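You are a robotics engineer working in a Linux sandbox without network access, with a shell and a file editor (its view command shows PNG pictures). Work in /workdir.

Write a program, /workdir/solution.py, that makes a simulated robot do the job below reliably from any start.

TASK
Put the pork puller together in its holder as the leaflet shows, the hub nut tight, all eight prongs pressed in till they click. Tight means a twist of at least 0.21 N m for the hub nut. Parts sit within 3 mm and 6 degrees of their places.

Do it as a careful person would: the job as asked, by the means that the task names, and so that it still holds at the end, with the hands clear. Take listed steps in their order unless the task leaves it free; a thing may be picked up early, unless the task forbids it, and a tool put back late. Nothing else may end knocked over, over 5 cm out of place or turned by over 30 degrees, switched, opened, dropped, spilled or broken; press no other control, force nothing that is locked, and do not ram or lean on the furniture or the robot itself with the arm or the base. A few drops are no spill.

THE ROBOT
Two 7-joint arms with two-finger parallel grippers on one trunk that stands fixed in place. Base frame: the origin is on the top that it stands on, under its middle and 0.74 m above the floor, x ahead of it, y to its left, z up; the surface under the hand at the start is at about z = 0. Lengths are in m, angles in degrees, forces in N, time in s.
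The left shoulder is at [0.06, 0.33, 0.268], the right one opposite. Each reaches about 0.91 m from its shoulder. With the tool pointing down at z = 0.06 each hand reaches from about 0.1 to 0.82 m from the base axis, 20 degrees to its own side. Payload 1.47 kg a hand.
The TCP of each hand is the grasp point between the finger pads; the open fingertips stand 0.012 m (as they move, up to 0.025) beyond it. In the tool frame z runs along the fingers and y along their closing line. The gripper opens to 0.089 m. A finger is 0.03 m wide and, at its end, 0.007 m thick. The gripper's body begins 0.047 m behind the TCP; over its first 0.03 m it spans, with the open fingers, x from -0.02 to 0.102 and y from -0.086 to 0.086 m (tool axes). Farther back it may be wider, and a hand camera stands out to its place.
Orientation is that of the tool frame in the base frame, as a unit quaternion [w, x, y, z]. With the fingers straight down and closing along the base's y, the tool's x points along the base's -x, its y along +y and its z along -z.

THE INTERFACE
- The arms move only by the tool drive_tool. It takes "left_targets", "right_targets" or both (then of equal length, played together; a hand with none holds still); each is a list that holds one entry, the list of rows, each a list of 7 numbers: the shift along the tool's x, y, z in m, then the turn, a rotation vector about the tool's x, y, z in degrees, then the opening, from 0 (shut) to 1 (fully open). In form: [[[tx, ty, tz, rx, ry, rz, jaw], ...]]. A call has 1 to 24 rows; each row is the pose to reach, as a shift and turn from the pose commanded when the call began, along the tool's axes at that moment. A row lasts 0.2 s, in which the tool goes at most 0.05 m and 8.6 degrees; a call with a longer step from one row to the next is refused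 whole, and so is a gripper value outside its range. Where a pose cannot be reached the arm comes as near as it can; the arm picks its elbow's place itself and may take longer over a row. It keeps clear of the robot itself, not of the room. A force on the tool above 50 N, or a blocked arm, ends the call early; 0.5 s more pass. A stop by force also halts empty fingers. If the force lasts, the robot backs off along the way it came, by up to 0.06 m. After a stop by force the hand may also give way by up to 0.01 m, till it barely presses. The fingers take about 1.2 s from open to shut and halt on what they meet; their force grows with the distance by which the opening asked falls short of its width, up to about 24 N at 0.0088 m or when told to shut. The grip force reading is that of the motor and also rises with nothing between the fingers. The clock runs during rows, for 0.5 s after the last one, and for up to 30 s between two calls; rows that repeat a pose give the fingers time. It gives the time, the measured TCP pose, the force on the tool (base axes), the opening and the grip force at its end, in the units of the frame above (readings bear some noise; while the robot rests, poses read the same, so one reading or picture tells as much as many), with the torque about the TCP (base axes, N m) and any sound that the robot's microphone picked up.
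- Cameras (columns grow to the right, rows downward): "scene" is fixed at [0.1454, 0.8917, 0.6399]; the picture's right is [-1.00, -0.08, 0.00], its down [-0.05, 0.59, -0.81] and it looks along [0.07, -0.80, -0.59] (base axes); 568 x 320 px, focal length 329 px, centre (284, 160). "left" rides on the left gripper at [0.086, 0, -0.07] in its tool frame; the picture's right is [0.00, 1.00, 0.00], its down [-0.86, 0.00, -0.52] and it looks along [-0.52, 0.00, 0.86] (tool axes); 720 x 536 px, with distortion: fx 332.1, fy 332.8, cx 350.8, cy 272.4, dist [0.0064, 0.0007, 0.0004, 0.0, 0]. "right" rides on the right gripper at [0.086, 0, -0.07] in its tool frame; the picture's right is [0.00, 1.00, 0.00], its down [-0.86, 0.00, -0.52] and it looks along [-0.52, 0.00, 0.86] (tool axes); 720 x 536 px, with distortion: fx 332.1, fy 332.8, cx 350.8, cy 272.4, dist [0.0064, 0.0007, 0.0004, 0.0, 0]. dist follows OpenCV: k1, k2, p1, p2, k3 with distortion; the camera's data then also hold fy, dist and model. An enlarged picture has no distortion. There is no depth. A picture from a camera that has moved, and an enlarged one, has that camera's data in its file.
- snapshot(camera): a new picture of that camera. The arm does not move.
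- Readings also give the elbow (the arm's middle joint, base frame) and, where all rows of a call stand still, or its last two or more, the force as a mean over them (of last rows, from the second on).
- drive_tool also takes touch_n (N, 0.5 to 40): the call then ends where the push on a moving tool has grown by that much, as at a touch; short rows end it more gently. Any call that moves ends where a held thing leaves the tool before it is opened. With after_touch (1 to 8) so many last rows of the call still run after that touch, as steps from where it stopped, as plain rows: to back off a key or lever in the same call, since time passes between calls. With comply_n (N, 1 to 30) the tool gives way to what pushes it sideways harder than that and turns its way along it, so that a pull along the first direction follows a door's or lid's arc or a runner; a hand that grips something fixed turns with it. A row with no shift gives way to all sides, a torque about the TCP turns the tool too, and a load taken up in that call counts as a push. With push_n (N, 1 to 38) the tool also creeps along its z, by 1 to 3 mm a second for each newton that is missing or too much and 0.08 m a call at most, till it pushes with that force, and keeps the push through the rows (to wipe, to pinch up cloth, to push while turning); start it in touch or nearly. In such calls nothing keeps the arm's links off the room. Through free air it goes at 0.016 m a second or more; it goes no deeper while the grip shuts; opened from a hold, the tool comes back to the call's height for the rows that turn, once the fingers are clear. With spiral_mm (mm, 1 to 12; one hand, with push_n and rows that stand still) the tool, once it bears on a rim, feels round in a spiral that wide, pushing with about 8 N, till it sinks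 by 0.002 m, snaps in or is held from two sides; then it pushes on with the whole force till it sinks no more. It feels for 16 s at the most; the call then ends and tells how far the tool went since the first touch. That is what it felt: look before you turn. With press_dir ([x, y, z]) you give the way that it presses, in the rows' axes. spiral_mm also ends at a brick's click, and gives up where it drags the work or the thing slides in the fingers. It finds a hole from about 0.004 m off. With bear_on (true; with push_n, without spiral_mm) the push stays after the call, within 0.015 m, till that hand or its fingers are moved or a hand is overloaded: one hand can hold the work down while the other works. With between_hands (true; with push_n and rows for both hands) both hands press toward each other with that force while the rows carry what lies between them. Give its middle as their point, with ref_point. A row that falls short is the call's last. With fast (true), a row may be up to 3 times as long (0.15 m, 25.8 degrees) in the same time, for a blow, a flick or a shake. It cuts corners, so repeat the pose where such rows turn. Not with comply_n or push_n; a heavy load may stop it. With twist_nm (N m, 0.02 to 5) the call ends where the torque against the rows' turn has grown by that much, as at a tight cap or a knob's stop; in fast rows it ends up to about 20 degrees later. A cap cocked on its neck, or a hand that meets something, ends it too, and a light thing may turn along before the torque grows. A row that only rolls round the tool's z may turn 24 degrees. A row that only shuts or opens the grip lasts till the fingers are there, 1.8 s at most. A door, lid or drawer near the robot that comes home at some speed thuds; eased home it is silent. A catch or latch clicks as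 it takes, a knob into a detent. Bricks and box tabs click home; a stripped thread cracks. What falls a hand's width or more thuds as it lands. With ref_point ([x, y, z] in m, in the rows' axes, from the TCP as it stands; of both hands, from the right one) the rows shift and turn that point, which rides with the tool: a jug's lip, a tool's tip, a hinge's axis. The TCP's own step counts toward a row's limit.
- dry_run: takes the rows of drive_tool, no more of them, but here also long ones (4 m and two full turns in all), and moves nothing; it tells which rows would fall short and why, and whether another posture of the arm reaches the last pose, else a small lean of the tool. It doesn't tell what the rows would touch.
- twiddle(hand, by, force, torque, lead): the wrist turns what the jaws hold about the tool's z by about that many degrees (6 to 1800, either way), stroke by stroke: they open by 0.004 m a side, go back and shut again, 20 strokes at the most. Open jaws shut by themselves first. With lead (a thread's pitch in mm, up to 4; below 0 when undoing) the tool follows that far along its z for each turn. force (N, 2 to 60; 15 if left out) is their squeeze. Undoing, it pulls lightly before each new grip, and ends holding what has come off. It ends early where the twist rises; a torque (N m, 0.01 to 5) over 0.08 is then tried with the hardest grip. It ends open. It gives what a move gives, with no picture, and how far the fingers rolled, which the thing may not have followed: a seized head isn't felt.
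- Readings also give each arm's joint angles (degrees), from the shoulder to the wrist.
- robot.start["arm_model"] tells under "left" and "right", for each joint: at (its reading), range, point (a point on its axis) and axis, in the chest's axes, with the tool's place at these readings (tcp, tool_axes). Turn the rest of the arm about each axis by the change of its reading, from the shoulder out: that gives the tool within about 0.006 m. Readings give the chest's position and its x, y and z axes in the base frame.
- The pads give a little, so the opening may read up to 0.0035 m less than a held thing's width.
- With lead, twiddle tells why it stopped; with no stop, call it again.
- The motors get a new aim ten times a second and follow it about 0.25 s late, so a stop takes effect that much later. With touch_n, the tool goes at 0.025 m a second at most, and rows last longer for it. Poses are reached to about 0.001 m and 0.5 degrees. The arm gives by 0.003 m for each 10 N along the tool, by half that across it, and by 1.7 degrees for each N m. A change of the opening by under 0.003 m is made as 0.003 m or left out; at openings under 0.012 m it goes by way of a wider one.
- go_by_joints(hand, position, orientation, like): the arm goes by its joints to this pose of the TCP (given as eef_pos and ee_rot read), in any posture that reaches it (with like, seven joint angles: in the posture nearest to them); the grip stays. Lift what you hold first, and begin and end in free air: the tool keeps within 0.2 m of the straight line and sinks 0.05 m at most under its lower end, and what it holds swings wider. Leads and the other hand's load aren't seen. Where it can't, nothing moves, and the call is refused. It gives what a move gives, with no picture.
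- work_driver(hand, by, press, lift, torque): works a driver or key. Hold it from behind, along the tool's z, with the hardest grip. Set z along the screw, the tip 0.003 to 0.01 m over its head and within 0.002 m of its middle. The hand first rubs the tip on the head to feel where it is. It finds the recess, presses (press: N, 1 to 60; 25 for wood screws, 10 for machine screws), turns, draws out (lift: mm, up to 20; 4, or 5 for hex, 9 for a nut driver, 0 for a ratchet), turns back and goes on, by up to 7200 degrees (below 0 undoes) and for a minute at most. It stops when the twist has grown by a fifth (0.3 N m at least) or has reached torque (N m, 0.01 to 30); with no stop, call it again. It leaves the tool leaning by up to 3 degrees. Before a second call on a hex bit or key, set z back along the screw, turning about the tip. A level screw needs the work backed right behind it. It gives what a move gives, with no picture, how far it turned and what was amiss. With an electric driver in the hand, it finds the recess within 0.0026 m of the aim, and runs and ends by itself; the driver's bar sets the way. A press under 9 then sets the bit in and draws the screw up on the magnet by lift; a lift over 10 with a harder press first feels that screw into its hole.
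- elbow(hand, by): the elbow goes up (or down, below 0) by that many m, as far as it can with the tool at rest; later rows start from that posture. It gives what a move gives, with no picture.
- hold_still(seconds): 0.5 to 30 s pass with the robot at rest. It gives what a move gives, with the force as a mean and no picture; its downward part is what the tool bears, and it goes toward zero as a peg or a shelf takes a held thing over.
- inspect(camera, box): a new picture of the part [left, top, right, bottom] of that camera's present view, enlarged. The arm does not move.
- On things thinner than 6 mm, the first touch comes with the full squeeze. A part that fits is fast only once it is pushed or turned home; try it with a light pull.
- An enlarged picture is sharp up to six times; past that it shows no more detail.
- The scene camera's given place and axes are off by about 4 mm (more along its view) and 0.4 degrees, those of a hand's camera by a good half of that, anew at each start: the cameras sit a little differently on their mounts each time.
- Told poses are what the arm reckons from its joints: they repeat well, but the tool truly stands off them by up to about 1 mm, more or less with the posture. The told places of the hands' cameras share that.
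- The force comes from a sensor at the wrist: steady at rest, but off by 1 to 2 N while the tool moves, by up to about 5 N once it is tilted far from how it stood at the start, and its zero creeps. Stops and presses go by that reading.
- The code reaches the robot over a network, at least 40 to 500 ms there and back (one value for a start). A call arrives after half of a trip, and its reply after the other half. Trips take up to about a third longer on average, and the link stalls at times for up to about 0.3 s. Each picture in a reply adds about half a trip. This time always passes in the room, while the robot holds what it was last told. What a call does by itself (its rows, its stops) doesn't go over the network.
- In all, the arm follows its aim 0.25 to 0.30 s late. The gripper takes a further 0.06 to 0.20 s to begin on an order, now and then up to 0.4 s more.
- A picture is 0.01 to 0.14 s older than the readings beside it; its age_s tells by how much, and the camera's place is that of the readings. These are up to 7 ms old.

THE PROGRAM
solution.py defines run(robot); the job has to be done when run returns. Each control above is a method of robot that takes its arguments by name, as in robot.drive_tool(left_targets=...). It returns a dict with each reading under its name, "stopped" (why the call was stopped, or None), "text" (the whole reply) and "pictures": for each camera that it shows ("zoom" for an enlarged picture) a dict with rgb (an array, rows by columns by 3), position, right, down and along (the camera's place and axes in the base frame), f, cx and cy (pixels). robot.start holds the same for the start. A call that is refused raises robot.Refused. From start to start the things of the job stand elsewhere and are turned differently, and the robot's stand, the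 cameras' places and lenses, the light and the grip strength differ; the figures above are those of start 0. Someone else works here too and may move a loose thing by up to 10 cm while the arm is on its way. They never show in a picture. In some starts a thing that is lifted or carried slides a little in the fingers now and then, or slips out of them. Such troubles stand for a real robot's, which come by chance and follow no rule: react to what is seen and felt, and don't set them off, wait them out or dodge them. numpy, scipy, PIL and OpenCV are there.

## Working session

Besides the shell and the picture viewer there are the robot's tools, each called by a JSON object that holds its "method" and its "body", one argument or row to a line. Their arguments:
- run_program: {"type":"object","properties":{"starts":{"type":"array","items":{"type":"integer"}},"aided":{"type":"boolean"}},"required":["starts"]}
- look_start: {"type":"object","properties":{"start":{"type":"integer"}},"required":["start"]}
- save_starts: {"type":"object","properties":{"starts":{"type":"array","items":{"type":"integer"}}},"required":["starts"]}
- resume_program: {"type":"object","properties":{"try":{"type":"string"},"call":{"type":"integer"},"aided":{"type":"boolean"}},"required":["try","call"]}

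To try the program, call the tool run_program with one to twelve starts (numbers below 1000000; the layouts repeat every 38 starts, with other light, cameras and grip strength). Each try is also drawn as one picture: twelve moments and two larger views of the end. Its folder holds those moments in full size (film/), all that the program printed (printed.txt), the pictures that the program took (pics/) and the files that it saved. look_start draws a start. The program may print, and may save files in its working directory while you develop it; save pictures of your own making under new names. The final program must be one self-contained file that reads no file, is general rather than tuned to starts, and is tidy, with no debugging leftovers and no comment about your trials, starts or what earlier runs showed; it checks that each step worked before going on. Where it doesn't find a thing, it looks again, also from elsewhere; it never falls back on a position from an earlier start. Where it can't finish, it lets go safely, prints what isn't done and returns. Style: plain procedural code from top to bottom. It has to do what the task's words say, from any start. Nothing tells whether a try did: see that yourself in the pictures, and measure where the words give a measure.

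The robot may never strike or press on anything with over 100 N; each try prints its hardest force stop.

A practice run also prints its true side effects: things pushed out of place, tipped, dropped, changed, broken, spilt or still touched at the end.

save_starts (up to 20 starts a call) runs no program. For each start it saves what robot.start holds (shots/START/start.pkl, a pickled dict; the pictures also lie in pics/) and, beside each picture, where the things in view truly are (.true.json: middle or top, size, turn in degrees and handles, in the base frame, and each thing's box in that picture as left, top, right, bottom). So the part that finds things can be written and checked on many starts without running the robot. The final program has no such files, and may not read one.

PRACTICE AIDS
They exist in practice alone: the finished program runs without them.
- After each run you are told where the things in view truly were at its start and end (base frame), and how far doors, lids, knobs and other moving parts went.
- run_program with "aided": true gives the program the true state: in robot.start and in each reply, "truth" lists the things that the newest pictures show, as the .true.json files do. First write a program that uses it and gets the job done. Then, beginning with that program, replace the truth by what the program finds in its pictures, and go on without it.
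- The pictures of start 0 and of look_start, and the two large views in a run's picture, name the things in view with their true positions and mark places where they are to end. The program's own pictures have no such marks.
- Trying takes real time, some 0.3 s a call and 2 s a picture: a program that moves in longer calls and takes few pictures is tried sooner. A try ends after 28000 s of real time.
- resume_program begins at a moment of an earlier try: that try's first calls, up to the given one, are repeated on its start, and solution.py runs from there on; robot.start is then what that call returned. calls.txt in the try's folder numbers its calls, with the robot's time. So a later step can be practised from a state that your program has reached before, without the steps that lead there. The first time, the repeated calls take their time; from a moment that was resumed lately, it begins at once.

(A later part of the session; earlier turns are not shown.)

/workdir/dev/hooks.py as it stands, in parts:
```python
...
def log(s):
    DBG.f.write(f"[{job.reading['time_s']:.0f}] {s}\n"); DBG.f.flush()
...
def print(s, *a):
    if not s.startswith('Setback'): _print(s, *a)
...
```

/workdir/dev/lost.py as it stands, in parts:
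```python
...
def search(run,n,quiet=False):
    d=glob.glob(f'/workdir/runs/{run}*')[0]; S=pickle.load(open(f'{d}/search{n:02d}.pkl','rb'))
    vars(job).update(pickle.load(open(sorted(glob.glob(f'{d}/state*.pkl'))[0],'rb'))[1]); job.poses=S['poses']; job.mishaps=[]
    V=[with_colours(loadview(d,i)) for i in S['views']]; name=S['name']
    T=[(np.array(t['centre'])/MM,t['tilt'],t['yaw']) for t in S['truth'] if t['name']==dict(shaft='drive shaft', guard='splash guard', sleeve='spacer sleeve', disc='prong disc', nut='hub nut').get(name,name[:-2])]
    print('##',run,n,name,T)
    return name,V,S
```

View /workdir/dev/m0.png

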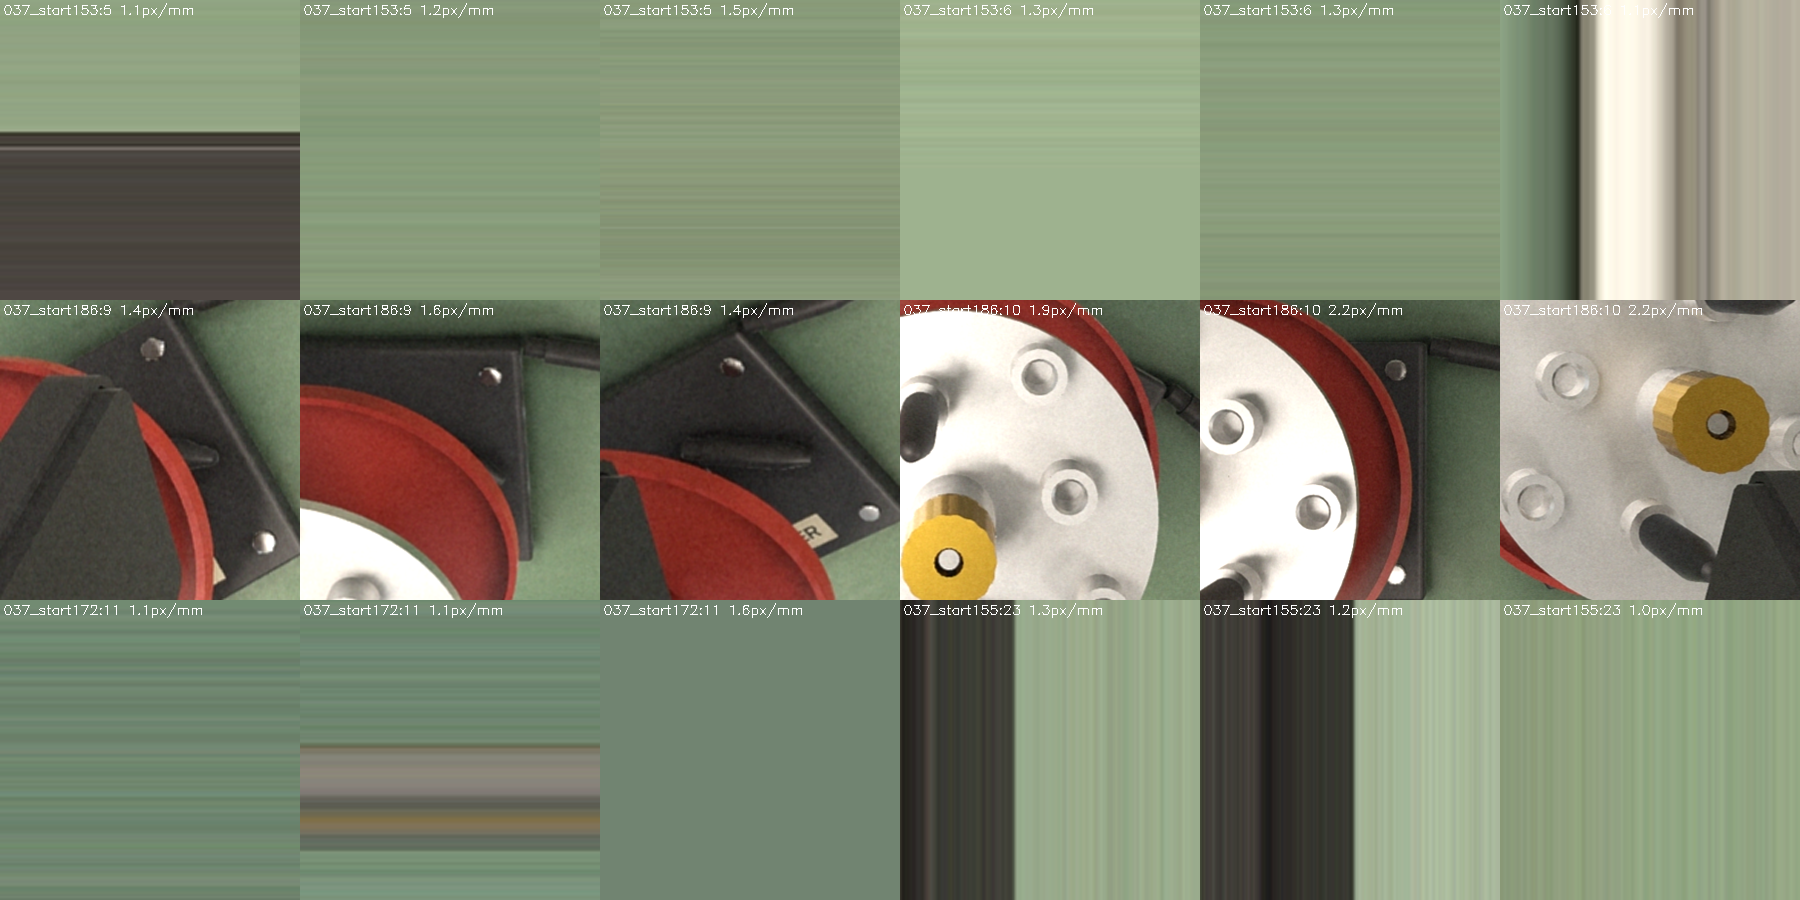

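```bash
cd /workdir && for p in "037_start155 search23 search25" "037_start172 search11 search14" "037_start153 search20 search21" "037_start182 search20 search23"; do set -- $p; echo "## $p"; awk -v a=$2 -v b=$3 '$2==a{on=1} on&&$2!="."&&$2!="travel"&&$2!="lead"{print} $2==b{e=1} e&&/truth found/{exit}' runs/$1/log.txt | cut -c1-200 | awk '/stray/{split($0,x,"q \\["); gsub("\\]","",x[2]); n=split(x[2],y," "); m=0; for(i=1;i<=n;i++) if(y[i]>0.25) m++; if(m==0) next} {print}'; done
```

```text
## 037_start155 search23 search25
[1895] search23 long prong 4 round [300.33  18.07   0.  ] views [182, 183, 184] truth [(array([   0., -163.,    6.]), 90, -141.0)]
[1895]    stray (305.8 74.0 6.1 y0.5 t89.9) mid [266.76  73.43   6.21] axis [-1.   -0.02  0.  ] q [0.2  0.16 0.27]
[1895]    stray (328.7 74.9 6.3 y0.6 t90.0) mid [289.73  74.14   6.29] axis [-1.   -0.02  0.  ] q [0.27 0.25 0.38]
[1895]    stray (295.9 72.0 9.3 y179.2 t92.6) mid [256.97  73.04   7.51] axis [-1.    0.03 -0.04] q [0.15 0.15 0.26]
[1895]    stray (335.2 -45.3 19.1 y-0.0 t3.0) mid [334.52 -47.25  58.04] axis [-0.02 -0.05  1.  ] q [0.57 0.   0.02]
[1895]    stray (322.7 -88.4 25.9 y0.0 t0.7) mid [322.24 -88.26  64.93] axis [-0.01  0.    1.  ] q [0.41 0.04 0.05]
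[1895]    stray (449.9 3.7 5.6 y-23.6 t90.0) mid [434.31 -32.03   5.64] axis [-0.4  -0.92  0.  ] q [0.43 0.48 0.25]
[1895]    stray (438.5 -18.7 5.6 y158.9 t90.0) mid [424.53 -55.09   5.64] axis [-0.36 -0.93  0.  ] q [0.39 0.4  0.14]
[1920] search24 long prong 4 round [449.93   3.7    5.64] views [185, 186, 187] truth [(array([   0., -163.,    6.]), 90, -141.0)]
[1920]    stray (450.7 7.3 -3.2 y67.0 t83.9) mid [436.57 -28.84   0.94] axis [-0.36 -0.93  0.11] q [0.31 0.23 0.24]
[1920]    stray (412.3 -94.5 5.6 y-22.2 t90.0) mid [427.11 -58.41   5.64] axis [ 0.38  0.93 -0.  ] q [0.18 0.28 0.24]
[1920]    stray (445.1 -14.9 5.6 y157.2 t90.0) mid [429.99 -50.87   5.64] axis [-0.39 -0.92  0.  ] q [0.21 0.26 0.22]
[1920]    stray (420.6 -67.3 -0.1 y-107.4 t89.5) mid [435.58 -31.26   0.28] axis [0.38 0.92 0.01] q [0.33 0.2  0.37]
[1939] search25 long prong 4 round [328.72  74.95   6.28] views [188, 189, 190] truth [(array([   0., -163.,    6.]), 90, -141.0)]
[1939]    stray (329.0 80.4 8.1 y1.1 t85.5) mid [290.15  79.74  11.18] axis [-1.   -0.02  0.08] q [0.34 0.45 0.11]
[1939]    stray (331.0 68.6 5.6 y90.0 t90.0) mid [291.96  68.59   5.64] axis [-1. -0.  0.] q [0.28 0.06 0.17]
[1939]    truth found long prong 4: mine-true [ -35.85  -70.26 -165.82] yaw 1.1/42.0 tilt 85.5/0
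## 037_start172 search11 search14
[986] search11 long prong 3 round [ 234.83 -134.75    0.  ] views [109, 110, 111] truth [(array([ 37., 252.,   6.]), 90, 92.0)]
[986]    stray (331.8 -220.0 8.5 y-172.7 t88.4) mid [ 370.31 -213.86    9.54] axis [0.99 0.16 0.03] q [0.21 0.16 0.34]
[986]    stray (405.0 -208.7 10.5 y-176.1 t90.6) mid [ 366.32 -214.     10.08] axis [-0.99 -0.14 -0.01] q [0.24 0.21 0.31]
[986]    stray (370.9 -214.0 -2.6 y8.7 t84.6) mid [ 332.34 -218.43    1.07] axis [-0.99 -0.11  0.09] q [0.26 0.22 0.15]
[986]    stray (318.2 -220.2 10.0 y6.2 t90.3) mid [ 356.92 -215.43    9.76] axis [ 0.99  0.12 -0.01] q [0.24 0.24 0.35]
[1002] search12 long prong 3 round [ 318.21 -220.18    9.96] views [112, 113, 114] truth [(array([ 37., 252.,   6.]), 90, 92.0)]
[1002]    stray (284.4 -224.8 5.6 y-82.3 t90.0) mid [ 323.07 -219.56    5.64] axis [0.99 0.13 0.  ] q [0.3  0.11 0.28]
[1016] search13 long prong 3 round [ 269.61 -100.27    9.78] views [115, 116, 117] truth [(array([ 37., 252.,   6.]), 90, 92.0)]
[1016]    stray (214.9 -99.8 132.0 y-0.0 t3.6) mid [ 212.72 -100.83  170.93] axis [-0.06 -0.03  1.  ] q [0.04 0.01 0.67]
[1016]    stray (212.4 -99.3 161.2 y-0.0 t3.5) mid [ 210.33 -100.5   200.13] axis [-0.05 -0.03  1.  ] q [0.02 0.01 0.66]
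[1016]    stray (245.7 -181.8 97.8 y-0.4 t108.6) mid [ 282.56 -179.47   85.36] axis [ 0.95  0.06 -0.32] q [0.27 0.   0.05]
[1016]    stray (327.1 -177.1 75.7 y-0.5 t71.7) mid [ 290.18 -179.98   87.95] axis [-0.95 -0.07  0.31] q [0.31 0.   0.08]
[1028] search14 long prong 3 round [214.93 -99.83 132.  ] views [118, 119, 120] truth [(array([ 37., 252.,   6.]), 90, 92.0)]
[1028]    stray (214.7 -97.9 124.1 y-0.0 t3.3) mid [212.59 -98.78 163.05] axis [-0.05 -0.02  1.  ] q [0.64 0.04 0.04]
[1028]    stray (200.4 -99.8 74.3 y-0.0 t4.7) mid [ 200.04 -102.99  113.2 ] axis [-0.01 -0.08  1.  ] q [0.44 0.02 0.08]
[1028]    stray (213.9 -98.2 138.1 y-0.0 t3.6) mid [211.45 -98.27 177.07] axis [-0.06 -0.    1.  ] q [0.68 0.09 0.07]
[1028]    stray (209.1 -101.1 209.5 y-0.1 t173.5) mid [ 213.42 -100.28  170.8 ] axis [ 0.11  0.02 -0.99] q [0.5  0.03 0.02]
[1028]    truth found long prong 3: mine-true [-57.55 -57.27   1.07] yaw -0.0/56.0 tilt 3.6/1
## 037_start153 search20 search21
[1300] search20 long prong 1 round [303.23 117.84   0.  ] views [140, 141, 142] truth [(array([405., -37.,   6.]), 90, 110.0)]
[1300]    stray (212.3 -42.9 5.6 y-165.6 t90.0) mid [202.65  -5.15   5.64] axis [-0.25  0.97 -0.  ] q [0.15 0.2  0.34]
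[1300]    stray (185.5 39.1 5.6 y11.4 t90.0) mid [193.24   0.86   5.64] axis [ 0.2  -0.98  0.  ] q [0.35 0.33 0.38]
[1300]    stray (208.9 -28.4 13.6 y104.1 t93.1) mid [199.08   9.25  11.5 ] axis [-0.25  0.97 -0.05] q [0.18 0.27 0.31]
[1300]    stray (183.5 51.6 5.6 y-169.2 t90.0) mid [190.84  13.32   5.64] axis [ 0.19 -0.98  0.  ] q [0.28 0.42 0.25]
[1300]    stray (195.7 37.0 -1.3 y90.8 t76.8) mid [202.36  -0.38   7.64] axis [ 0.17 -0.96  0.23] q [0.24 0.18 0.29]
[1315] search21 long prong 1 round [185.51  39.09   5.64] views [143, 144, 145] truth [(array([405., -37.,   6.]), 90, 110.0)]
[1315]    stray (183.0 38.4 2.7 y78.9 t89.9) mid [190.8    0.23   2.77] axis [ 0.2  -0.98  0.  ] q [0.58 0.49 0.35]
[1315]    stray (216.3 -63.2 5.6 y-168.5 t90.0) mid [208.49 -24.98   5.64] axis [-0.2   0.98 -0.  ] q [0.35 0.33 0.12]
[1315]    stray (212.6 -45.2 5.6 y-168.5 t90.0) mid [204.84  -6.93   5.64] axis [-0.2   0.98 -0.  ] q [0.3  0.31 0.13]
[1315]    stray (195.5 39.2 5.6 y11.4 t90.0) mid [203.24   0.99   5.64] axis [ 0.2  -0.98  0.  ] q [0.29 0.26 0.11]
[1315]    stray (199.3 20.5 5.6 y11.4 t90.0) mid [207.02 -17.78   5.64] axis [ 0.2  -0.98 -0.  ] q [0.3  0.3  0.09]
[1315]    stray (200.0 -45.1 3.0 y94.6 t90.4) mid [192.24  -6.93   2.69] axis [-0.2   0.98 -0.01] q [0.66 0.62 0.35]
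[1315]    truth found long prong 1: mine-true [  0.24 101.07 -51.31] yaw 94.6/-78.0 tilt 90.4/0
## 037_start182 search20 search23
[1483] search20 long prong 2 round [ 325.78 -108.4     0.  ] views [158, 159, 160] truth [(array([ 425., -109.,    6.]), 90, -150.0)]
[1483]    stray (347.2 -313.4 11.9 y-117.7 t7.4) mid [ 342.18 -312.86   50.56] axis [-0.13  0.01  0.99] q [0.07 0.28 0.02]
[1483]    stray (448.9 -59.4 5.6 y176.6 t90.0) mid [446.62 -98.38   5.64] axis [-0.06 -1.    0.  ] q [0.3  0.41 0.39]
[1483]    stray (406.6 -74.7 5.6 y-150.0 t90.0) mid [ 426.17 -108.43    5.64] axis [ 0.5  -0.87  0.  ] q [0.36 0.37 0.38]
[1483]    stray (445.8 -141.3 5.6 y-148.2 t90.0) mid [ 425.25 -108.13    5.64] axis [-0.53  0.85  0.  ] q [0.29 0.36 0.28]
[1483]    stray (445.7 -122.9 -3.8 y-96.5 t83.8) mid [448.95 -84.25   0.4 ] axis [0.08 0.99 0.11] q [0.31 0.25 0.3 ]
[1483]    stray (447.6 -144.1 5.7 y31.7 t90.0) mid [ 427.11 -110.96    5.65] axis [-0.53  0.85  0.  ] q [0.18 0.25 0.28]
[1483]    stray (332.9 -127.5 11.8 y179.7 t91.7) mid [ 293.94 -127.06   10.61] axis [-1.    0.01 -0.03] q [0.13 0.27 0.3 ]
[1483]    stray (406.7 -74.5 5.6 y-150.9 t90.0) mid [ 425.68 -108.57    5.65] axis [ 0.49 -0.87  0.  ] q [0.29 0.45 0.43]
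[1483]    stray (444.5 -133.9 5.6 y-6.4 t90.0) mid [448.89 -95.15   5.64] axis [0.11 0.99 0.  ] q [0.29 0.07 0.27]
[1501] search21 long prong 2 round [406.69 -74.51   5.65] views [161, 162, 163] truth [(array([ 425., -109.,    6.]), 90, -150.0)]
[1501]    stray (405.9 -74.9 5.6 y-150.8 t90.0) mid [ 424.88 -108.98    5.65] axis [ 0.49 -0.87 -0.  ] q [0.4  0.38 0.52]
[1501]    stray (405.9 -74.9 5.6 y-150.8 t90.0) mid [ 424.88 -108.98    5.64] axis [ 0.49 -0.87  0.  ] q [0.4  0.38 0.53]
[1501]    stray (445.2 -144.9 5.7 y29.5 t90.0) mid [ 425.97 -110.95    5.65] axis [-0.49  0.87  0.  ] q [0.24 0.28 0.28]
[1501]    stray (450.5 -37.7 5.6 y-4.7 t90.0) mid [447.33 -76.53   5.64] axis [-0.08 -1.   -0.  ] q [0.48 0.6  0.4 ]
[1501]    stray (440.9 -137.5 5.7 y29.3 t90.0) mid [ 421.77 -103.49    5.65] axis [-0.49  0.87  0.  ] q [0.35 0.3  0.27]
[1501]    stray (443.9 -142.7 5.6 y-150.6 t90.0) mid [ 424.74 -108.78    5.65] axis [-0.49  0.87  0.  ] q [0.3  0.32 0.32]
[1501]    truth found long prong 2: mine-true [22.33 32.47 -0.36] yaw -4.7/-150.0 tilt 90.0/90
[1514] plan long prong 2 seat cost 49.8 left w12 o32 lean -72 at 39 tilt 18 no 0 of 42
[1525]    fit#439 v164 long prong 2 (450.7 -36.8 5.6 y-82.2 t90.1) moved [0.2  0.82 0.  ] q0.45
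[1525]    fit#440 v164 long prong 2 (444.3 -115.4 5.3 y-90.6 t89.7) moved [-0.21 -0.8  -0.2 ] q0.28
[1530]    fit#441 v165 long prong 2 (450.3 -37.0 5.8 y-90.3 t90.2) moved [-0.47 -0.17  0.11] q0.41
[1530]    fit#442 v165 long prong 2 (444.3 -113.0 5.6 y-84.9 t89.9) moved [0.19 1.75 0.16] q0.32
[1532]    truth gripped long prong 2: mine-true [22.6  33.08 -0.39] yaw -90.3/-150.0 tilt 90.2/90
[1536]    fit#443 v166 long prong 2 (448.4 -56.0 74.6 y-89.6 t90.2) moved [-0.43 -0.14  0.03] q0.54
[1536]    fit#444 v166 long prong 2 (448.9 -50.9 68.2 y82.4 t89.7) moved [ 0.15  4.92 -0.31] q0.27
[1536]    fit#445 v166 long prong 2 (449.9 -52.5 55.2 y-93.5 t90.8) moved [1.08 3.32 0.61] q0.12
[1536]    fit#446 v166 long prong 2 (449.0 -55.3 40.9 y-92.9 t90.6) moved [0.16 0.57 0.31] q0.08
[1536]    fit#447 v166 long prong 2 (447.0 -69.7 115.5 y-94.6 t138.3) moved [-0.49  2.87  3.54] q0.24
[1536]    fit#448 v166 long prong 2 (447.2 -66.1 110.8 y-94.6 t132.2) moved [-0.58  2.74  2.65] q0.22
[1536]    fit#449 v166 long prong 2 (447.5 -62.7 106.4 y-94.6 t126.1) moved [-0.53  2.83  2.3 ] q0.23
[1536]    fit#450 v166 long prong 2 (447.7 -60.2 101.2 y-94.6 t120.0) moved [-0.59  2.44  1.46] q0.26
[1536]    fit#451 v166 long prong 2 (447.8 -57.4 95.8 y-94.6 t113.5) moved [-0.62  2.89  0.78] q0.29
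[1536]    fit#452 v166 long prong 2 (448.0 -56.1 91.0 y-94.5 t108.0) moved [-0.58  2.22  0.85] q0.31
[1536]    fit#453 v166 long prong 2 (448.2 -55.1 84.6 y-94.5 t101.0) moved [-0.5   1.84 -0.39] q0.36
[1536]    fit#454 v166 long prong 2 (448.4 -55.0 78.8 y-94.4 t94.4) moved [-0.41  1.09 -0.99] q0.46
[1536]    fit#455 v166 long prong 2 (448.3 -56.2 74.6 y-68.3 t90.0) moved [-0.46 -0.34  0.01] q0.53
[1536]    fit#456 v166 long prong 2 (448.1 -57.3 71.2 y85.1 t86.5) moved [-0.66 -1.2   1.87] q0.53
[1536]    fit#457 v166 long prong 2 (447.9 -59.8 64.9 y85.3 t79.4) moved [-0.82 -2.86  0.83] q0.49
[1536]    fit#458 v166 long prong 2 (448.2 -60.5 62.5 y85.4 t76.7) moved [-0.46 -2.22  3.56] q0.42
[1536]    fit#459 v166 long prong 2 (448.8 -60.1 53.4 y85.4 t65.5) moved [ 0.35  0.01 -0.63] q0.24
[1536]    fit#460 v166 long prong 2 (449.5 -63.0 48.5 y85.4 t60.1) moved [ 1.21 -0.52 -0.9 ] q0.13
[1536]    fit#461 v166 long prong 2 (448.5 -66.5 43.3 y85.4 t51.9) moved [ 0.47 -1.15 -1.59] q0.13
[1536]    fit#462 v166 long prong 2 (448.2 -70.7 40.5 y85.4 t45.9) moved [ 0.39 -2.05 -0.29] q0.18
[1536]    fit#463 v166 long prong 2 (446.8 -73.0 38.5 y85.4 t41.1) moved [-0.69 -0.67  1.43] q0.19
[1536]    slide [0.06 0.39 0.18] [ 0.04  0.03 -0.  ] q0.54
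[1543]    fit#464 v167 long prong 2 (270.8 7.5 177.3 y89.6 t0.3) moved [-0.17  0.4  -0.14] q0.56
[1543]    fit#465 v167 long prong 2 (270.6 7.3 176.5 y89.6 t0.3) moved [-0.31  0.24  5.07] q0.55
[1543]    fit#466 v167 long prong 2 (270.7 6.6 159.8 y89.5 t0.4) moved [-0.2  -0.42  2.38] q0.22
[1543]    fit#467 v167 long prong 2 (271.3 7.5 142.2 y89.6 t0.3) moved [ 0.37  0.44 -1.25] q0.15
[1543]    fit#468 v167 long prong 2 (270.5 43.4 194.0 y89.7 t47.9) moved [-0.7  -0.39  0.26] q0.24
[1543]    fit#469 v167 long prong 2 (270.6 45.5 187.9 y89.6 t44.1) moved [-0.5   5.38 -2.24] q0.26
[1543]    fit#470 v167 long prong 2 (270.5 38.9 185.6 y89.6 t37.3) moved [-0.61  2.77 -1.22] q0.27
[1543]    fit#471 v167 long prong 2 (270.4 36.4 181.5 y89.6 t31.9) moved [-0.66  4.63 -2.58] q0.33
[1543]    fit#472 v167 long prong 2 (270.5 27.1 178.7 y89.6 t22.4) moved [-0.57 -0.09 -3.02] q0.28
[1543]    fit#473 v167 long prong 2 (270.7 21.4 176.8 y89.6 t15.7) moved [-0.29 -0.9  -3.04] q0.31
[1543]    fit#474 v167 long prong 2 (270.7 14.5 175.9 y89.6 t7.9) moved [-0.32 -2.84 -2.56] q0.40
[1543]    fit#475 v167 long prong 2 (270.8 10.2 176.3 y89.6 t2.8) moved [-0.21 -2.07 -1.44] q0.45
[1543]    fit#476 v167 long prong 2 (270.3 7.9 177.7 y89.6 t0.2) moved [-0.6   0.84  0.22] q0.56
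[1543]    fit#477 v167 long prong 2 (270.5 4.2 178.6 y89.5 t3.6) moved [-0.38  2.25  0.85] q0.52
[1543]    fit#478 v167 long prong 2 (270.6 -1.7 181.2 y89.5 t10.3) moved [-0.27  1.55  2.63] q0.52
[1543]    fit#479 v167 long prong 2 (270.8 -5.9 178.4 y89.5 t15.2) moved [-0.02  2.3  -1.48] q0.37
[1543]    fit#480 v167 long prong 2 (270.9 -12.7 181.1 y89.5 t23.0) moved [ 0.16  0.33 -0.61] q0.22
[1543]    fit#481 v167 long prong 2 (269.9 -17.3 184.1 y89.5 t30.2) moved [-0.83  0.33  0.03] q0.19
[1543]    fit#482 v167 long prong 2 (270.7 -23.5 188.7 y89.5 t38.2) moved [-0.03 -1.55  1.84] q0.14
[1543]    fit#483 v167 long prong 2 (271.6 -26.4 193.0 y89.4 t45.6) moved [ 0.93 -0.44  2.85] q0.15
[1543]    fit#484 v167 long prong 2 (269.5 -28.1 194.4 y89.4 t48.3) moved [-1.08  1.48  0.63] q0.22
[1543]    slide [ 0.53  0.28 -0.14] [-0.13  0.15 -0.  ] q0.56
[1543]    fit#485 v167 disc (272.3 -48.2 131.8 y-0.4 t0.2) moved [1.66 1.54 0.16] q0.54
[1543]    truth above long prong 2: mine-true [-58.35  57.59  40.3 ] yaw 89.6/-97.0 tilt 0.3/1
[1550]    depth 12.0 of 10.0
[1550]    depth 12.0 of 10.0
[1552]    push 15 (274.2 35.8 159.9 y-90.6 t107.4) F[-1.6, 7.2, 11.5] []
[1556]    push 15 (274.9 35.7 159.6 y-90.3 t107.1) F[-2.5, 7.6, 12.9] []
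[1558]    push 1 (274.1 33.2 161.7 y-89.6 t107.9) F[-0.7, 2.6, 0.9] []
[1558]    depth 32.8 of 10.0
[1575]    push 6 (273.2 37.5 159.6 y-92.9 t107.2) F[0.4, 1.3, 5.4] []
[1576]    fit#486 v168 long prong 2 (271.9 8.9 174.2 y90.9 t0.2) moved [ 0.36  0.74 -0.43] q0.36
[1576]    fit#487 v168 long prong 2 (272.0 7.4 171.5 y90.9 t0.5) moved [ 0.51 -0.73  2.83] q0.39
[1576]    fit#488 v168 long prong 2 (271.9 6.1 158.5 y90.9 t1.5) moved [ 0.42 -2.12  3.85] q0.27
[1576]    fit#489 v168 long prong 2 (271.8 8.2 141.5 y90.9 t0.5) moved [ 0.29 -0.    0.86] q0.21
[1576]    fit#490 v168 long prong 2 (271.0 46.0 190.7 y90.1 t48.7) moved [-0.13  1.24 -0.45] q0.21
[1576]    fit#491 v168 long prong 2 (270.8 44.5 184.3 y90.3 t42.2) moved [-0.3   3.32 -3.15] q0.26
[1576]    fit#492 v168 long prong 2 (271.0 40.6 181.5 y90.4 t37.0) moved [-0.14  3.43 -2.65] q0.21
[1576]    fit#493 v168 long prong 2 (271.1 35.3 179.1 y90.5 t30.7) moved [-0.11  2.48 -2.26] q0.25
[1576]    fit#494 v168 long prong 2 (271.0 27.8 175.4 y90.6 t21.8) moved [-0.22 -0.4  -3.6 ] q0.26
[1576]    fit#495 v168 long prong 2 (271.2 23.5 173.6 y90.7 t16.5) moved [-0.07  0.11 -3.53] q0.36
[1576]    fit#496 v168 long prong 2 (271.3 22.4 174.0 y90.7 t14.9) moved [-0.02  3.92 -1.7 ] q0.31
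[1576]    fit#497 v168 long prong 2 (271.7 12.1 171.8 y90.8 t3.6) moved [ 0.28 -1.25 -3.09] q0.33
[1576]    fit#498 v168 long prong 2 (271.9 9.6 172.8 y90.9 t0.7) moved [ 0.37  1.45 -1.79] q0.38
[1576]    fit#499 v168 long prong 2 (272.0 4.0 175.4 y91.0 t5.3) moved [0.4  0.98 0.51] q0.45
[1576]    fit#500 v168 long prong 2 (271.7 0.3 177.2 y91.0 t9.0) moved [0.05 2.43 1.55] q0.38
< truncated lines 146-171 >
... 177.2 y88.1 t15.8) moved [-0.52 -1.53 -1.82] q0.37
[1606]    fit#518 v169 long prong 2 (271.7 16.2 175.6 y88.2 t10.2) moved [-0.54 -0.83 -2.13] q0.39
[1606]    fit#519 v169 long prong 2 (271.8 10.6 176.2 y88.3 t4.3) moved [-0.32 -1.44 -0.67] q0.49
[1606]    fit#520 v169 long prong 2 (271.7 6.4 177.7 y88.4 t0.4) moved [-0.22 -0.51  1.2 ] q0.56
[1606]    fit#521 v169 long prong 2 (271.7 4.4 178.5 y88.4 t2.0) moved [-0.12  2.57  1.69] q0.58
[1606]    fit#522 v169 long prong 2 (271.4 -3.3 176.9 y88.6 t10.8) moved [-0.32 -0.03 -0.65] q0.47
[1606]    fit#523 v169 long prong 2 (272.0 -11.1 179.8 y88.7 t19.6) moved [ 0.46 -2.92  1.03] q0.42
[1606]    fit#524 v169 long prong 2 (272.0 -11.6 180.3 y88.7 t20.9) moved [ 0.51  1.35 -0.29] q0.21
[1606]    fit#525 v169 long prong 2 (270.7 -17.4 182.9 y88.9 t30.2) moved [-0.67  0.15  0.04] q0.14
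[1606]    fit#526 v169 long prong 2 (272.0 -23.3 188.7 y89.2 t39.5) moved [ 0.71 -1.4   3.03] q0.20
[1606]    fit#527 v169 long prong 2 (270.5 -24.5 190.1 y89.2 t41.8) moved [-0.76  1.41  1.24] q0.24
[1606]    fit#528 v169 long prong 2 (271.4 -32.1 192.2 y89.4 t47.5) moved [ 0.2  -2.57 -0.25] q0.22
[1606]    slide [-0.21  0.2   0.52] [-0.04 -0.24 -0.  ] q0.60
[1606]    fit#529 v169 disc (271.9 -48.8 131.6 y-0.6 t0.6) moved [-0.07 -0.07 -0.32] q0.61
[1606]    truth above long prong 2: mine-true [-56.97  57.43  40.05] yaw 88.4/-97.0 tilt 0.8/1
[1613]    depth 11.9 of 10.0
[1613]    depth 11.9 of 10.0
[1614]    push 15 (275.3 34.7 160.9 y-88.0 t112.3) F[-3.5, 8.0, 16.1] []
[1619]    push 15 (275.6 34.7 160.9 y-88.0 t112.3) F[-2.8, 7.1, 14.1] []
[1620]    push 1 (275.1 32.2 162.4 y-87.4 t113.1) F[-0.7, 3.1, 1.8] []
[1620]    depth 33.2 of 10.0
[1638]    push 6 (272.7 35.6 161.5 y-88.8 t113.1) F[-0.5, 3.9, 4.4] []
[1639] aside long prong 2 to (303.3 213.1 7.0 y-109.6 t90.0) axis [ 0.94 -0.33 -0.  ] no 5 lift 1.4
[1649] SETBACK the long prong 2 does not go in
[1652] === long prong 2 state25 call 831
[1658] plan long prong 2 seat cost 60.4 left w12 o32 lean -72 at 39 tilt 18 no 9 of 36
[1663]    fit#530 v170 long prong 2 (303.1 213.9 5.7 y-100.2 t90.0) moved [-0.13  0.89  0.08] q0.47
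[1663]    fit#531 v170 long prong 2 (379.9 187.0 5.7 y-106.8 t90.0) moved [ 3.12 -1.35  0.02] q0.35
[1670]    fit#532 v171 long prong 2 (302.4 214.4 5.8 y-128.1 t89.9) moved [-0.74  0.45  0.05] q0.46
[1670]    fit#533 v171 long prong 2 (372.8 189.8 6.2 y-158.5 t90.3) moved [-3.25  1.15  0.32] q0.32
[1672]    truth gripped long prong 2: mine-true [  12.09  250.21 -171.17] yaw -128.1/-95.0 tilt 89.9/0
[1676]    fit#534 v172 long prong 2 (321.2 208.6 75.0 y-72.9 t90.3) moved [ 0.71  0.6  -0.18] q0.59
[1676]    fit#535 v172 long prong 2 (315.1 210.1 69.6 y-53.6 t90.6) moved [-5.43  2.11  0.45] q0.35
[1676]    fit#536 v172 long prong 2 (315.1 209.1 56.7 y-31.6 t91.9) moved [-5.38  1.1   1.53] q0.18
[1676]    fit#537 v172 long prong 2 (320.9 207.6 41.4 y-56.1 t90.6) moved [ 0.41 -0.45  0.22] q0.05
[1676]    fit#538 v172 long prong 2 (336.2 203.0 111.9 y-19.4 t138.1) moved [-0.01  0.56 -0.24] q0.27
[1676]    fit#539 v172 long prong 2 (330.8 204.8 112.2 y-19.4 t133.1) moved [-1.97  1.18  3.74] q0.21
[1676]    fit#540 v172 long prong 2 (330.4 204.9 105.0 y-19.5 t127.2) moved [0.76 0.15 0.59] q0.22
[1676]    fit#541 v172 long prong 2 (327.0 206.1 101.2 y-19.7 t121.2) moved [0.1  0.35 1.12] q0.26
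[1676]    fit#542 v172 long prong 2 (322.2 208.5 94.2 y-20.0 t111.8) moved [-2.5   2.05 -1.27] q0.28
[1676]    fit#543 v172 long prong 2 (319.7 209.2 89.1 y-20.5 t105.0) moved [-3.17  2.09 -1.44] q0.30
[1676]    fit#544 v172 long prong 2 (319.7 209.2 83.5 y-21.6 t99.0) moved [-1.92  1.61 -2.05] q0.36
[1676]    fit#545 v172 long prong 2 (320.3 208.9 80.2 y-23.4 t95.3) moved [-0.5   1.01 -0.22] q0.50
[1676]    fit#546 v172 long prong 2 (321.6 208.5 75.1 y-100.2 t90.1) moved [ 1.11  0.46 -0.09] q0.58
[1676]    fit#547 v172 long prong 2 (322.5 208.1 72.8 y170.5 t87.5) moved [1.76 0.15 2.8 ] q0.55
[1676]    fit#548 v172 long prong 2 (324.5 207.4 65.9 y163.4 t79.9) moved [ 2.99 -0.37  1.11] q0.45
[1676]    fit#549 v172 long prong 2 (321.3 208.8 60.9 y162.4 t73.0) moved [-1.5   1.4   1.13] q0.38
[1676]    fit#550 v172 long prong 2 (323.8 207.7 58.6 y162.2 t70.0) moved [-0.78  0.93  3.67] q0.24
[1676]    fit#551 v172 long prong 2 (326.6 207.4 52.4 y161.9 t63.1) moved [-0.2   1.32  2.17] q0.10
[1676]    fit#552 v172 long prong 2 (330.2 204.9 46.0 y161.7 t53.7) moved [ 0.81 -0.25  0.18] q0.16
[1676]    fit#553 v172 long prong 2 (330.4 206.2 43.0 y161.6 t51.8) moved [-2.12  2.08  1.28] q0.21
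[1676]    fit#554 v172 long prong 2 (335.3 204.2 40.6 y161.5 t43.3) moved [-0.76  1.26  2.59] q0.23
[1676]    slide [-0.19 -0.8   0.47] [-0.   -0.01 -0.  ] q0.59
[1682]    fit#555 v173 long prong 2 (271.6 6.9 176.6 y89.4 t0.2) moved [-1.23  0.35 -0.05] q0.53
[1682]    fit#556 v173 long prong 2 (271.6 6.0 176.1 y89.4 t0.5) moved [-1.21 -0.57  5.42] q0.52
[1682]    fit#557 v173 long prong 2 (271.7 4.2 160.1 y89.4 t1.8) moved [-1.11 -2.39  3.4 ] q0.23
[1682]    fit#558 v173 long prong 2 (272.5 7.7 141.1 y89.4 t0.9) moved [-0.35  1.15 -1.55] q0.22
[1682]    fit#559 v173 long prong 2 (271.7 47.0 189.4 y88.9 t47.5) moved [-1.65  3.38 -3.81] q0.27
[1682]    fit#560 v173 long prong 2 (271.6 44.4 186.7 y89.0 t43.2) moved [-1.73  4.45 -2.84] q0.29
[1682]    fit#561 v173 long prong 2 (271.6 37.1 181.8 y89.1 t34.3) moved [-1.66  1.25 -4.45] q0.27
[1682]    fit#562 v173 long prong 2 (271.5 36.1 180.2 y89.1 t31.6) moved [-1.67  4.59 -3.13] q0.29
[1682]    fit#563 v173 long prong 2 (271.6 27.8 177.7 y89.2 t23.1) moved [-1.53  1.   -3.29] q0.30
[1682]    fit#564 v173 long prong 2 (271.5 21.3 175.7 y89.3 t15.7) moved [-1.48 -0.64 -3.41] q0.33
[1682]    fit#565 v173 long prong 2 (271.4 16.8 175.3 y89.3 t10.5) moved [-1.56 -0.15 -2.5 ] q0.41
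[1682]    fit#566 v173 long prong 2 (271.5 9.2 175.8 y89.4 t2.6) moved [-1.35 -2.54 -1.18] q0.46
[1682]    fit#567 v173 long prong 2 (271.5 8.8 176.7 y89.4 t1.3) moved [-1.31  2.23  0.07] q0.50
[1682]    fit#568 v173 long prong 2 (271.7 3.1 177.8 y89.5 t3.8) moved [-1.08  1.79  0.91] q0.55
[1682]    fit#569 v173 long prong 2 (271.4 -1.8 180.1 y89.5 t9.9) moved [-1.26  1.98  2.4 ] q0.46
[1682]    fit#570 v173 long prong 2 (271.7 -5.4 178.6 y89.6 t14.1) moved [-0.98  3.43 -0.46] q0.36
[1682]    fit#571 v173 long prong 2 (272.1 -13.5 181.3 y89.7 t24.3) moved [-0.47  0.22  0.31] q0.33
[1682]    fit#572 v173 long prong 2 (271.8 -14.6 182.3 y89.7 t26.2) moved [-0.76  3.8  -1.01] q0.25
[1682]    fit#573 v173 long prong 2 (271.8 -24.7 188.3 y89.9 t38.9) moved [-0.78 -1.98  2.15] q0.13
[1682]    fit#574 v173 long prong 2 (272.1 -26.5 190.0 y89.9 t42.4) moved [-0.46  0.36  0.54] q0.15
[1682]    fit#575 v173 long prong 2 (272.9 -31.0 194.8 y90.1 t49.5) moved [ 0.35 -0.45  1.64] q0.20
[1682]    slide [ 0.46  1.27 -0.06] [-0.05  0.14  0.  ] q0.53
[1682]    fit#576 v173 disc (270.9 -48.8 131.7 y0.8 t0.6) moved [-1.05 -0.04  0.14] q0.60
[1682]    truth above long prong 2: mine-true [-55.26  55.96  38.61] yaw 89.4/-95.0 tilt 0.2/0
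[1690]    depth 12.0 of 10.0
[1690]    depth 12.0 of 10.0
[1691]    push 15 (272.4 32.8 167.4 y-88.5 t107.4) F[-0.8, -0.1, 11.0] []
[1696]    push 15 (272.9 32.8 167.0 y-88.5 t107.3) F[-0.3, 0.2, 12.5] []
[1697]    push 1 (271.5 32.0 168.2 y-87.1 t108.2) F[0.3, 0.4, 1.7] []
[1697]    depth 26.6 of 10.0
[1714]    push 6 (268.1 33.5 164.1 y-85.3 t107.4) F[0.9, 3.9, 7.2] []
[1715]    fit#577 v174 long prong 2 (268.8 7.8 173.6 y90.6 t1.1) moved [-0.01  1.23 -0.53] q0.46
[1715]    fit#578 v174 long prong 2 (268.9 6.3 170.1 y90.6 t1.0) moved [ 0.13 -0.28  1.95] q0.33
[1715]    fit#579 v174 long prong 2 (268.7 8.6 154.3 y90.5 t2.5) moved [-0.04  2.05  0.15] q0.25
[1715]    fit#580 v174 long prong 2 (268.6 8.1 141.6 y90.5 t2.0) moved [-0.13  1.52  1.39] q0.16
[1715]    fit#581 v174 long prong 2 (268.4 46.8 188.2 y89.3 t49.1) moved [-0.38  3.8  -2.75] q0.26
[1715]    fit#582 v174 long prong 2 (268.4 43.1 184.1 y89.5 t42.9) moved [-0.4   3.65 -3.19] q0.30
[1715]    fit#583 v174 long prong 2 (268.3 36.1 184.2 y89.7 t37.5) moved [-0.37  0.62  0.28] q0.25
[1715]    fit#584 v174 long prong 2 (268.4 29.9 184.4 y89.9 t31.7) moved [-0.25 -1.24  3.32] q0.29
[1715]    fit#585 v174 long prong 2 (268.5 26.0 178.8 y90.1 t24.4) moved [-0.22 -0.55  0.1 ] q0.26
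[1715]    fit#586 v174 long prong 2 (268.3 25.9 173.7 y90.2 t20.6) moved [-0.35  4.11 -3.07] q0.29
[1715]    fit#587 v174 long prong 2 (268.6 17.4 172.2 y90.3 t11.6) moved [-0.13  0.6  -3.2 ] q0.32
[1715]    fit#588 v174 long prong 2 (268.7 11.8 172.4 y90.5 t5.5) moved [-0.07  0.1  -2.06] q0.40
[1715]    fit#589 v174 long prong 2 (268.7 7.7 173.3 y90.6 t1.1) moved [-0.03  1.16 -0.84] q0.46
[1715]    fit#590 v174 long prong 2 (269.0 1.7 175.2 y90.7 t5.6) moved [0.23 0.33 0.83] q0.51
[1715]    fit#591 v174 long prong 2 (269.1 -3.5 177.8 y90.8 t11.4) moved [0.22 0.17 2.68] q0.51
[1715]    fit#592 v174 long prong 2 (269.2 -4.1 178.5 y90.8 t12.6) moved [0.22 4.66 2.08] q0.45
[1715]    fit#593 v174 long prong 2 (269.3 -8.0 177.1 y91.0 t17.5) moved [ 0.31  5.62 -1.03] q0.34
[1715]    fit#594 v174 long prong 2 (270.4 -16.0 179.5 y91.2 t26.3) moved [ 1.25  2.2  -0.99] q0.13
[1715]    fit#595 v174 long prong 2 (268.8 -22.1 183.4 y91.4 t35.7) moved [-0.37  0.43  0.21] q0.18
[1715]    fit#596 v174 long prong 2 (267.9 -25.2 185.0 y91.5 t39.1) moved [-1.39  1.43 -1.46] q0.23
[1715]    fit#597 v174 long prong 2 (270.0 -30.6 191.6 y92.0 t49.5) moved [ 0.57 -0.26  1.55] q0.23
[1715]    slide [ 1.2   0.02 -0.54] [-0.04 -0.03 -0.  ] q0.46
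[1715]    fit#598 v174 disc (271.4 -48.8 131.8 y0.6 t0.6) moved [0.49 0.06 0.09] q0.58
[1715]    truth above long prong 2: mine-true [-57.69  56.27  35.63] yaw 90.6/-96.0 tilt 1.1/0
[1720]    depth 13.1 of 10.0
[1720]    depth 13.1 of 10.0
[1722]    push 15 (272.5 34.5 160.4 y-87.1 t107.3) F[-1.3, 8.0, 12.5] []
[1726]    push 15 (272.9 34.4 160.3 y-87.3 t107.3) F[-0.6, 8.1, 12.4] []
[1728]    push 1 (271.8 32.5 161.9 y-86.3 t108.2) F[-0.1, 5.0, 0.8] []
[1728]    depth 33.5 of 10.0
[1745]    push 6 (269.5 35.4 160.1 y-87.9 t106.6) F[2.0, -1.4, 1.5] []
[1746]    fit#599 v175 long prong 2 (269.4 9.2 175.8 y90.2 t0.5) moved [-0.18  0.44 -0.14] q0.39
[1746]    fit#600 v175 long prong 2 (269.6 7.8 172.4 y90.3 t0.7) moved [-0.03 -0.95  2.52] q0.30
[1746]    fit#601 v175 long prong 2 (269.6 7.6 160.5 y90.2 t0.6) moved [-0.05 -1.13  4.58] q0.27
[1746]    fit#602 v175 long prong 2 (269.4 8.7 142.5 y90.2 t0.6) moved [-0.25 -0.07  0.62] q0.18
[1746]    fit#603 v175 long prong 2 (269.3 45.4 190.2 y89.3 t47.4) moved [-0.48  0.82 -1.92] q0.26
[1746]    fit#604 v175 long prong 2 (269.2 44.9 189.6 y89.4 t45.4) moved [-0.49  3.83  1.04] q0.23
[1746]    fit#605 v175 long prong 2 (269.2 31.7 187.2 y89.7 t33.7) moved [-0.46 -5.46  1.89] q0.26
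[1746]    fit#606 v175 long prong 2 (269.2 31.1 186.5 y89.7 t31.0) moved [-0.43 -1.85  3.95] q0.29
[1746]    fit#607 v175 long prong 2 (269.3 28.9 180.5 y89.8 t24.7) moved [-0.37  0.46  0.28] q0.32
[1746]    fit#608 v175 long prong 2 (269.4 24.5 178.8 y89.9 t19.2) moved [-0.22  0.8   0.42] q0.29
[1746]    fit#609 v175 long prong 2 (269.2 21.7 174.7 y90.0 t13.7) moved [-0.4   2.88 -2.34] q0.28
[1746]    fit#610 v175 long prong 2 (269.5 12.2 174.9 y90.2 t3.9) moved [-0.13 -1.65 -1.32] q0.30
[1746]    fit#611 v175 long prong 2 (269.5 9.3 175.8 y90.2 t0.5) moved [-0.16  0.57 -0.07] q0.38
[1746]    fit#612 v175 long prong 2 (269.5 5.6 176.7 y90.3 t4.8) moved [-0.11  1.94  0.57] q0.42
[1746]    fit#613 v175 long prong 2 (269.7 0.9 178.9 y90.4 t9.5) moved [0.01 2.26 1.98] q0.46
[1746]    fit#614 v175 long prong 2 (269.7 -6.4 178.6 y90.5 t17.9) moved [ 0.   -0.17  0.44] q0.45
[1746]    fit#615 v175 long prong 2 (269.7 -6.9 179.0 y90.6 t20.1) moved [ 0.01  4.02 -0.94] q0.45
[1746]    fit#616 v175 long prong 2 (269.4 -15.9 182.4 y90.8 t30.4) moved [-0.34 -0.38  0.12] q0.14
[1746]    fit#617 v175 long prong 2 (269.1 -20.6 186.2 y91.0 t37.8) moved [-0.69 -0.91  1.2 ] q0.20
[1746]    fit#618 v175 long prong 2 (269.9 -25.0 188.6 y91.1 t43.3) moved [-0.03 -1.28  0.46] q0.26
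[1746]    fit#619 v175 long prong 2 (270.6 -28.4 191.3 y91.3 t47.2) moved [ 0.63 -1.05 -0.34] q0.30
[1746]    slide [ 0.57  0.27 -0.14] [-0.11  0.16  0.  ] q0.39
[1746]    fit#620 v175 disc (271.7 -48.5 131.8 y0.3 t0.6) moved [ 0.28  0.28 -0.04] q0.57
[1746]    truth above long prong 2: mine-true [-58.24  58.06  38.77] yaw 90.2/-96.0 tilt 0.5/1
[1751]    depth 12.1 of 10.0
[1751]    depth 12.1 of 10.0
[1753]    push 15 (274.3 34.2 167.7 y-87.2 t107.2) F[-2.2, 7.8, 17.1] []
[1757]    push 15 (273.9 34.9 160.4 y-86.7 t107.9) F[-1.0, 8.3, 12.5] []
[1759]    push 1 (272.8 31.8 162.3 y-86.2 t108.6) F[-1.3, 5.0, 2.5] []
[1759]    depth 33.3 of 10.0
[1776]    push 6 (274.1 33.0 160.7 y-89.2 t107.9) F[-0.9, 7.7, 6.9] []
[1777] aside long prong 2 to (283.1 255.1 8.1 y-154.3 t90.0) axis [ 0.43 -0.9  -0.  ] no 21 lift 2.4
[1781]    ! heard: thud
[1781]    ! stopped in row 18 (left hand): the held thing left the tool; the commanded pose is now the measured one
[1781] SETBACK the long prong 2 slipped out of the fingers
[1786] === long prong 2 state26 call 889
[1800] search22 long prong 2 round [283.07 255.13   0.  ] views [176, 177, 178] truth [(array([ 425., -109.,    6.]), 90, -150.0)]
[1800]    stray (285.7 258.7 5.6 y-155.3 t90.0) mid [302.04 223.32   5.65] axis [ 0.42 -0.91  0.  ] q [0.36 0.4  0.44]
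[1800]    stray (308.6 208.4 5.6 y24.1 t90.0) mid [292.69 244.05   5.64] axis [-0.41  0.91  0.  ] q [0.3  0.26 0.29]
[1800]    stray (285.7 258.7 5.6 y24.7 t90.0) mid [302.06 223.3    5.64] axis [ 0.42 -0.91  0.  ] q [0.36 0.4  0.44]
[1800]    stray (304.4 218.5 0.0 y0.0 t0.0) mid [304.38 218.55  39.  ] axis [-0.  0.  1.] q [0.28 0.02 0.3 ]
[1800]    stray (318.2 189.0 5.6 y-155.0 t90.0) mid [301.68 224.34   5.64] axis [-0.42  0.91  0.  ] q [0.35 0.31 0.31]
[1800]    stray (284.9 258.4 5.7 y-152.4 t90.0) mid [303.   223.85   5.65] axis [ 0.46 -0.89  0.  ] q [0.29 0.28 0.25]
[1800]    stray (279.7 272.5 5.7 y-155.6 t90.0) mid [295.86 236.95   5.65] axis [ 0.41 -0.91  0.  ] q [0.28 0.27 0.35]
[1816] search23 long prong 2 round [285.74 258.75   5.65] views [179, 180, 181] truth [(array([ 425., -109.,    6.]), 90, -150.0)]
[1816]    stray (286.0 258.8 5.6 y-155.3 t90.0) mid [302.27 223.37   5.65] axis [ 0.42 -0.91  0.  ] q [0.43 0.46 0.19]
[1816]    stray (312.9 200.6 5.6 y24.9 t90.0) mid [296.47 235.95   5.64] axis [-0.42  0.91  0.  ] q [0.34 0.27 0.19]
[1816]    stray (286.0 258.8 5.6 y24.3 t90.0) mid [302.07 223.27   5.64] axis [ 0.41 -0.91  0.  ] q [0.42 0.43 0.16]
[1816]    stray (280.5 269.7 5.6 y-154.7 t90.0) mid [297.2  234.46   5.64] axis [ 0.43 -0.9   0.  ] q [0.34 0.33 0.18]
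[1816]    stray (316.2 191.4 5.6 y24.0 t90.0) mid [300.35 227.01   5.64] axis [-0.41  0.91 -0.  ] q [0.36 0.33 0.18]
[1816]    stray (317.4 191.9 5.6 y-154.6 t90.0) mid [300.67 227.17   5.65] axis [-0.43  0.9   0.  ] q [0.35 0.32 0.21]
[1816]    truth found long prong 2: mine-true [ -24.73  274.37 -170.35] yaw -155.3/-97.0 tilt 90.0/1
```

```bash
cd /workdir && cat > dev/qstat.py <<'EOF'
# accepted finds: merits in the three close views vs. true error
import re,glob,sys,numpy as np
rows=[]
for d in sorted(sum((glob.glob(f'/workdir/runs/{p}*') for p in sys.argv[1:]),[])):
    cur=[]
    for l in open(d+'/log.txt'):
        if re.match(r'\[\d+\] search',l): cur=[]
        m=re.search(r'stray .* q \[(.*)\]',l)
        if m: cur.append(sorted(map(float,m.group(1).split()),reverse=True))
        m=re.search(r'truth found (.*): mine-true \[(.*)\]',l)
        if m and cur:
            q=max(cur,key=lambda q:q[0]+q[1]); rows.append((np.linalg.norm(list(map(float,m.group(2).split()))),q,m.group(1),d[-12:]))
good=[r for r in rows if r[0]<8]
print(len(good),'good; geo mean percentiles',np.percentile([np.sqrt(r[1][0]*max(r[1][1],0)) for r in good],[0,2,5,10,25,50]).round(2))
for r in sorted(good,key=lambda r:r[1][0]*r[1][1])[:12]: print('good',round(r[0]),r[1:])
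for r in rows:
    if r[0]>=8: print('BAD',round(r[0]),r[1:])
EOF
python3 dev/qstat.py 037 038 035 036
```

```text
98 good; geo mean percentiles [0.37 0.43 0.44 0.46 0.54 0.61]
good 2 ([0.39, 0.35, 0.33], 'long prong 3', '037_start187')
good 5 ([0.4, 0.36, 0.3], 'long prong 2', '037_start155')
good 1 ([0.5, 0.37, 0.35], 'long prong 3', '037_start186')
good 1 ([0.54, 0.35, 0.28], 'long prong 2', '037_start187')
good 2 ([0.44, 0.43, 0.38], 'long prong 4', '037_start158')
good 1 ([0.47, 0.41, 0.4], 'long prong 4', '037_start172')
good 1 ([0.59, 0.33, 0.25], 'long prong 2', '037_start186')
good 1 ([0.48, 0.43, 0.42], 'long prong 3', '037_start153')
good 2 ([0.51, 0.41, 0.32], 'long prong 3', '037_start179')
good 1 ([0.49, 0.43, 0.36], 'long prong 1', '037_start179')
good 1 ([0.46, 0.46, 0.41], 'long prong 2', '037_start158')
good 2 ([0.54, 0.43, 0.34], 'long prong 4', '037_start186')
BAD 113 ([0.66, 0.62, 0.35], 'long prong 1', '037_start153')
BAD 184 ([0.45, 0.34, 0.11], 'long prong 4', '037_start155')
BAD 81 ([0.68, 0.09, 0.07], 'long prong 3', '037_start172')
BAD 39 ([0.6, 0.48, 0.4], 'long prong 2', '037_start182')
BAD 324 ([0.46, 0.43, 0.19], 'long prong 2', '037_start182')
BAD 333 ([0.42, 0.42, 0.4], 'long prong 2', '037_start182')
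```

```bash
cd /workdir && cat dev/lost.py | head -40; python3 - <<'EOF'
import cv2,numpy as np
ims=[cv2.resize(cv2.imread(f'/workdir/runs/{r}/view{n:03d}.png'),(480,357)) for r,ns in (('037_start153',(143,144,145)),('037_start155',(188,189,190))) for n in ns]
cv2.imwrite('/workdir/dev/m0.png',np.vstack([np.hstack(ims[:3]),np.hstack(ims[3:])]))
EOF
```

```text
exec(open('/workdir/dev/showfit.py').read().split("if __name__")[0])
for f in ('e_move','f_task'): exec(open(f'/workdir/src/{f}.py').read())
def log(s): print(s)
def show(p): return f"({p[0][0]*1e3:.1f} {p[0][1]*1e3:.1f} {p[0][2]*1e3:.1f} y{yaw_of(p):.1f} t{tilt_of(p):.1f})"
def case(run,state,first,count=6):
    d=glob.glob(f'/workdir/runs/{run}*')[0]; vars(job).update(pickle.load(open(f'{d}/state{state:02d}.pkl','rb'))[1])
    V=[loadview(d,i) for i in range(first,first+count)]
    for v in V: v.masks=colour_masks(v)
    return V
def search(run,n,quiet=False):
    d=glob.glob(f'/workdir/runs/{run}*')[0]; S=pickle.load(open(f'{d}/search{n:02d}.pkl','rb'))
    vars(job).update(pickle.load(open(sorted(glob.glob(f'{d}/state*.pkl'))[0],'rb'))[1]); job.poses=S['poses']; job.mishaps=[]
    V=[with_colours(loadview(d,i)) for i in S['views']]; name=S['name']
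    T=[(np.array(t['centre'])/MM,t['tilt'],t['yaw']) for t in S['truth'] if t['name']==dict(shaft='drive shaft', guard='splash guard', sleeve='spacer sleeve', disc='prong disc', nut='hub nut').get(name,name[:-2])]
    print('##',run,n,name,T)
    return name,V,S
```

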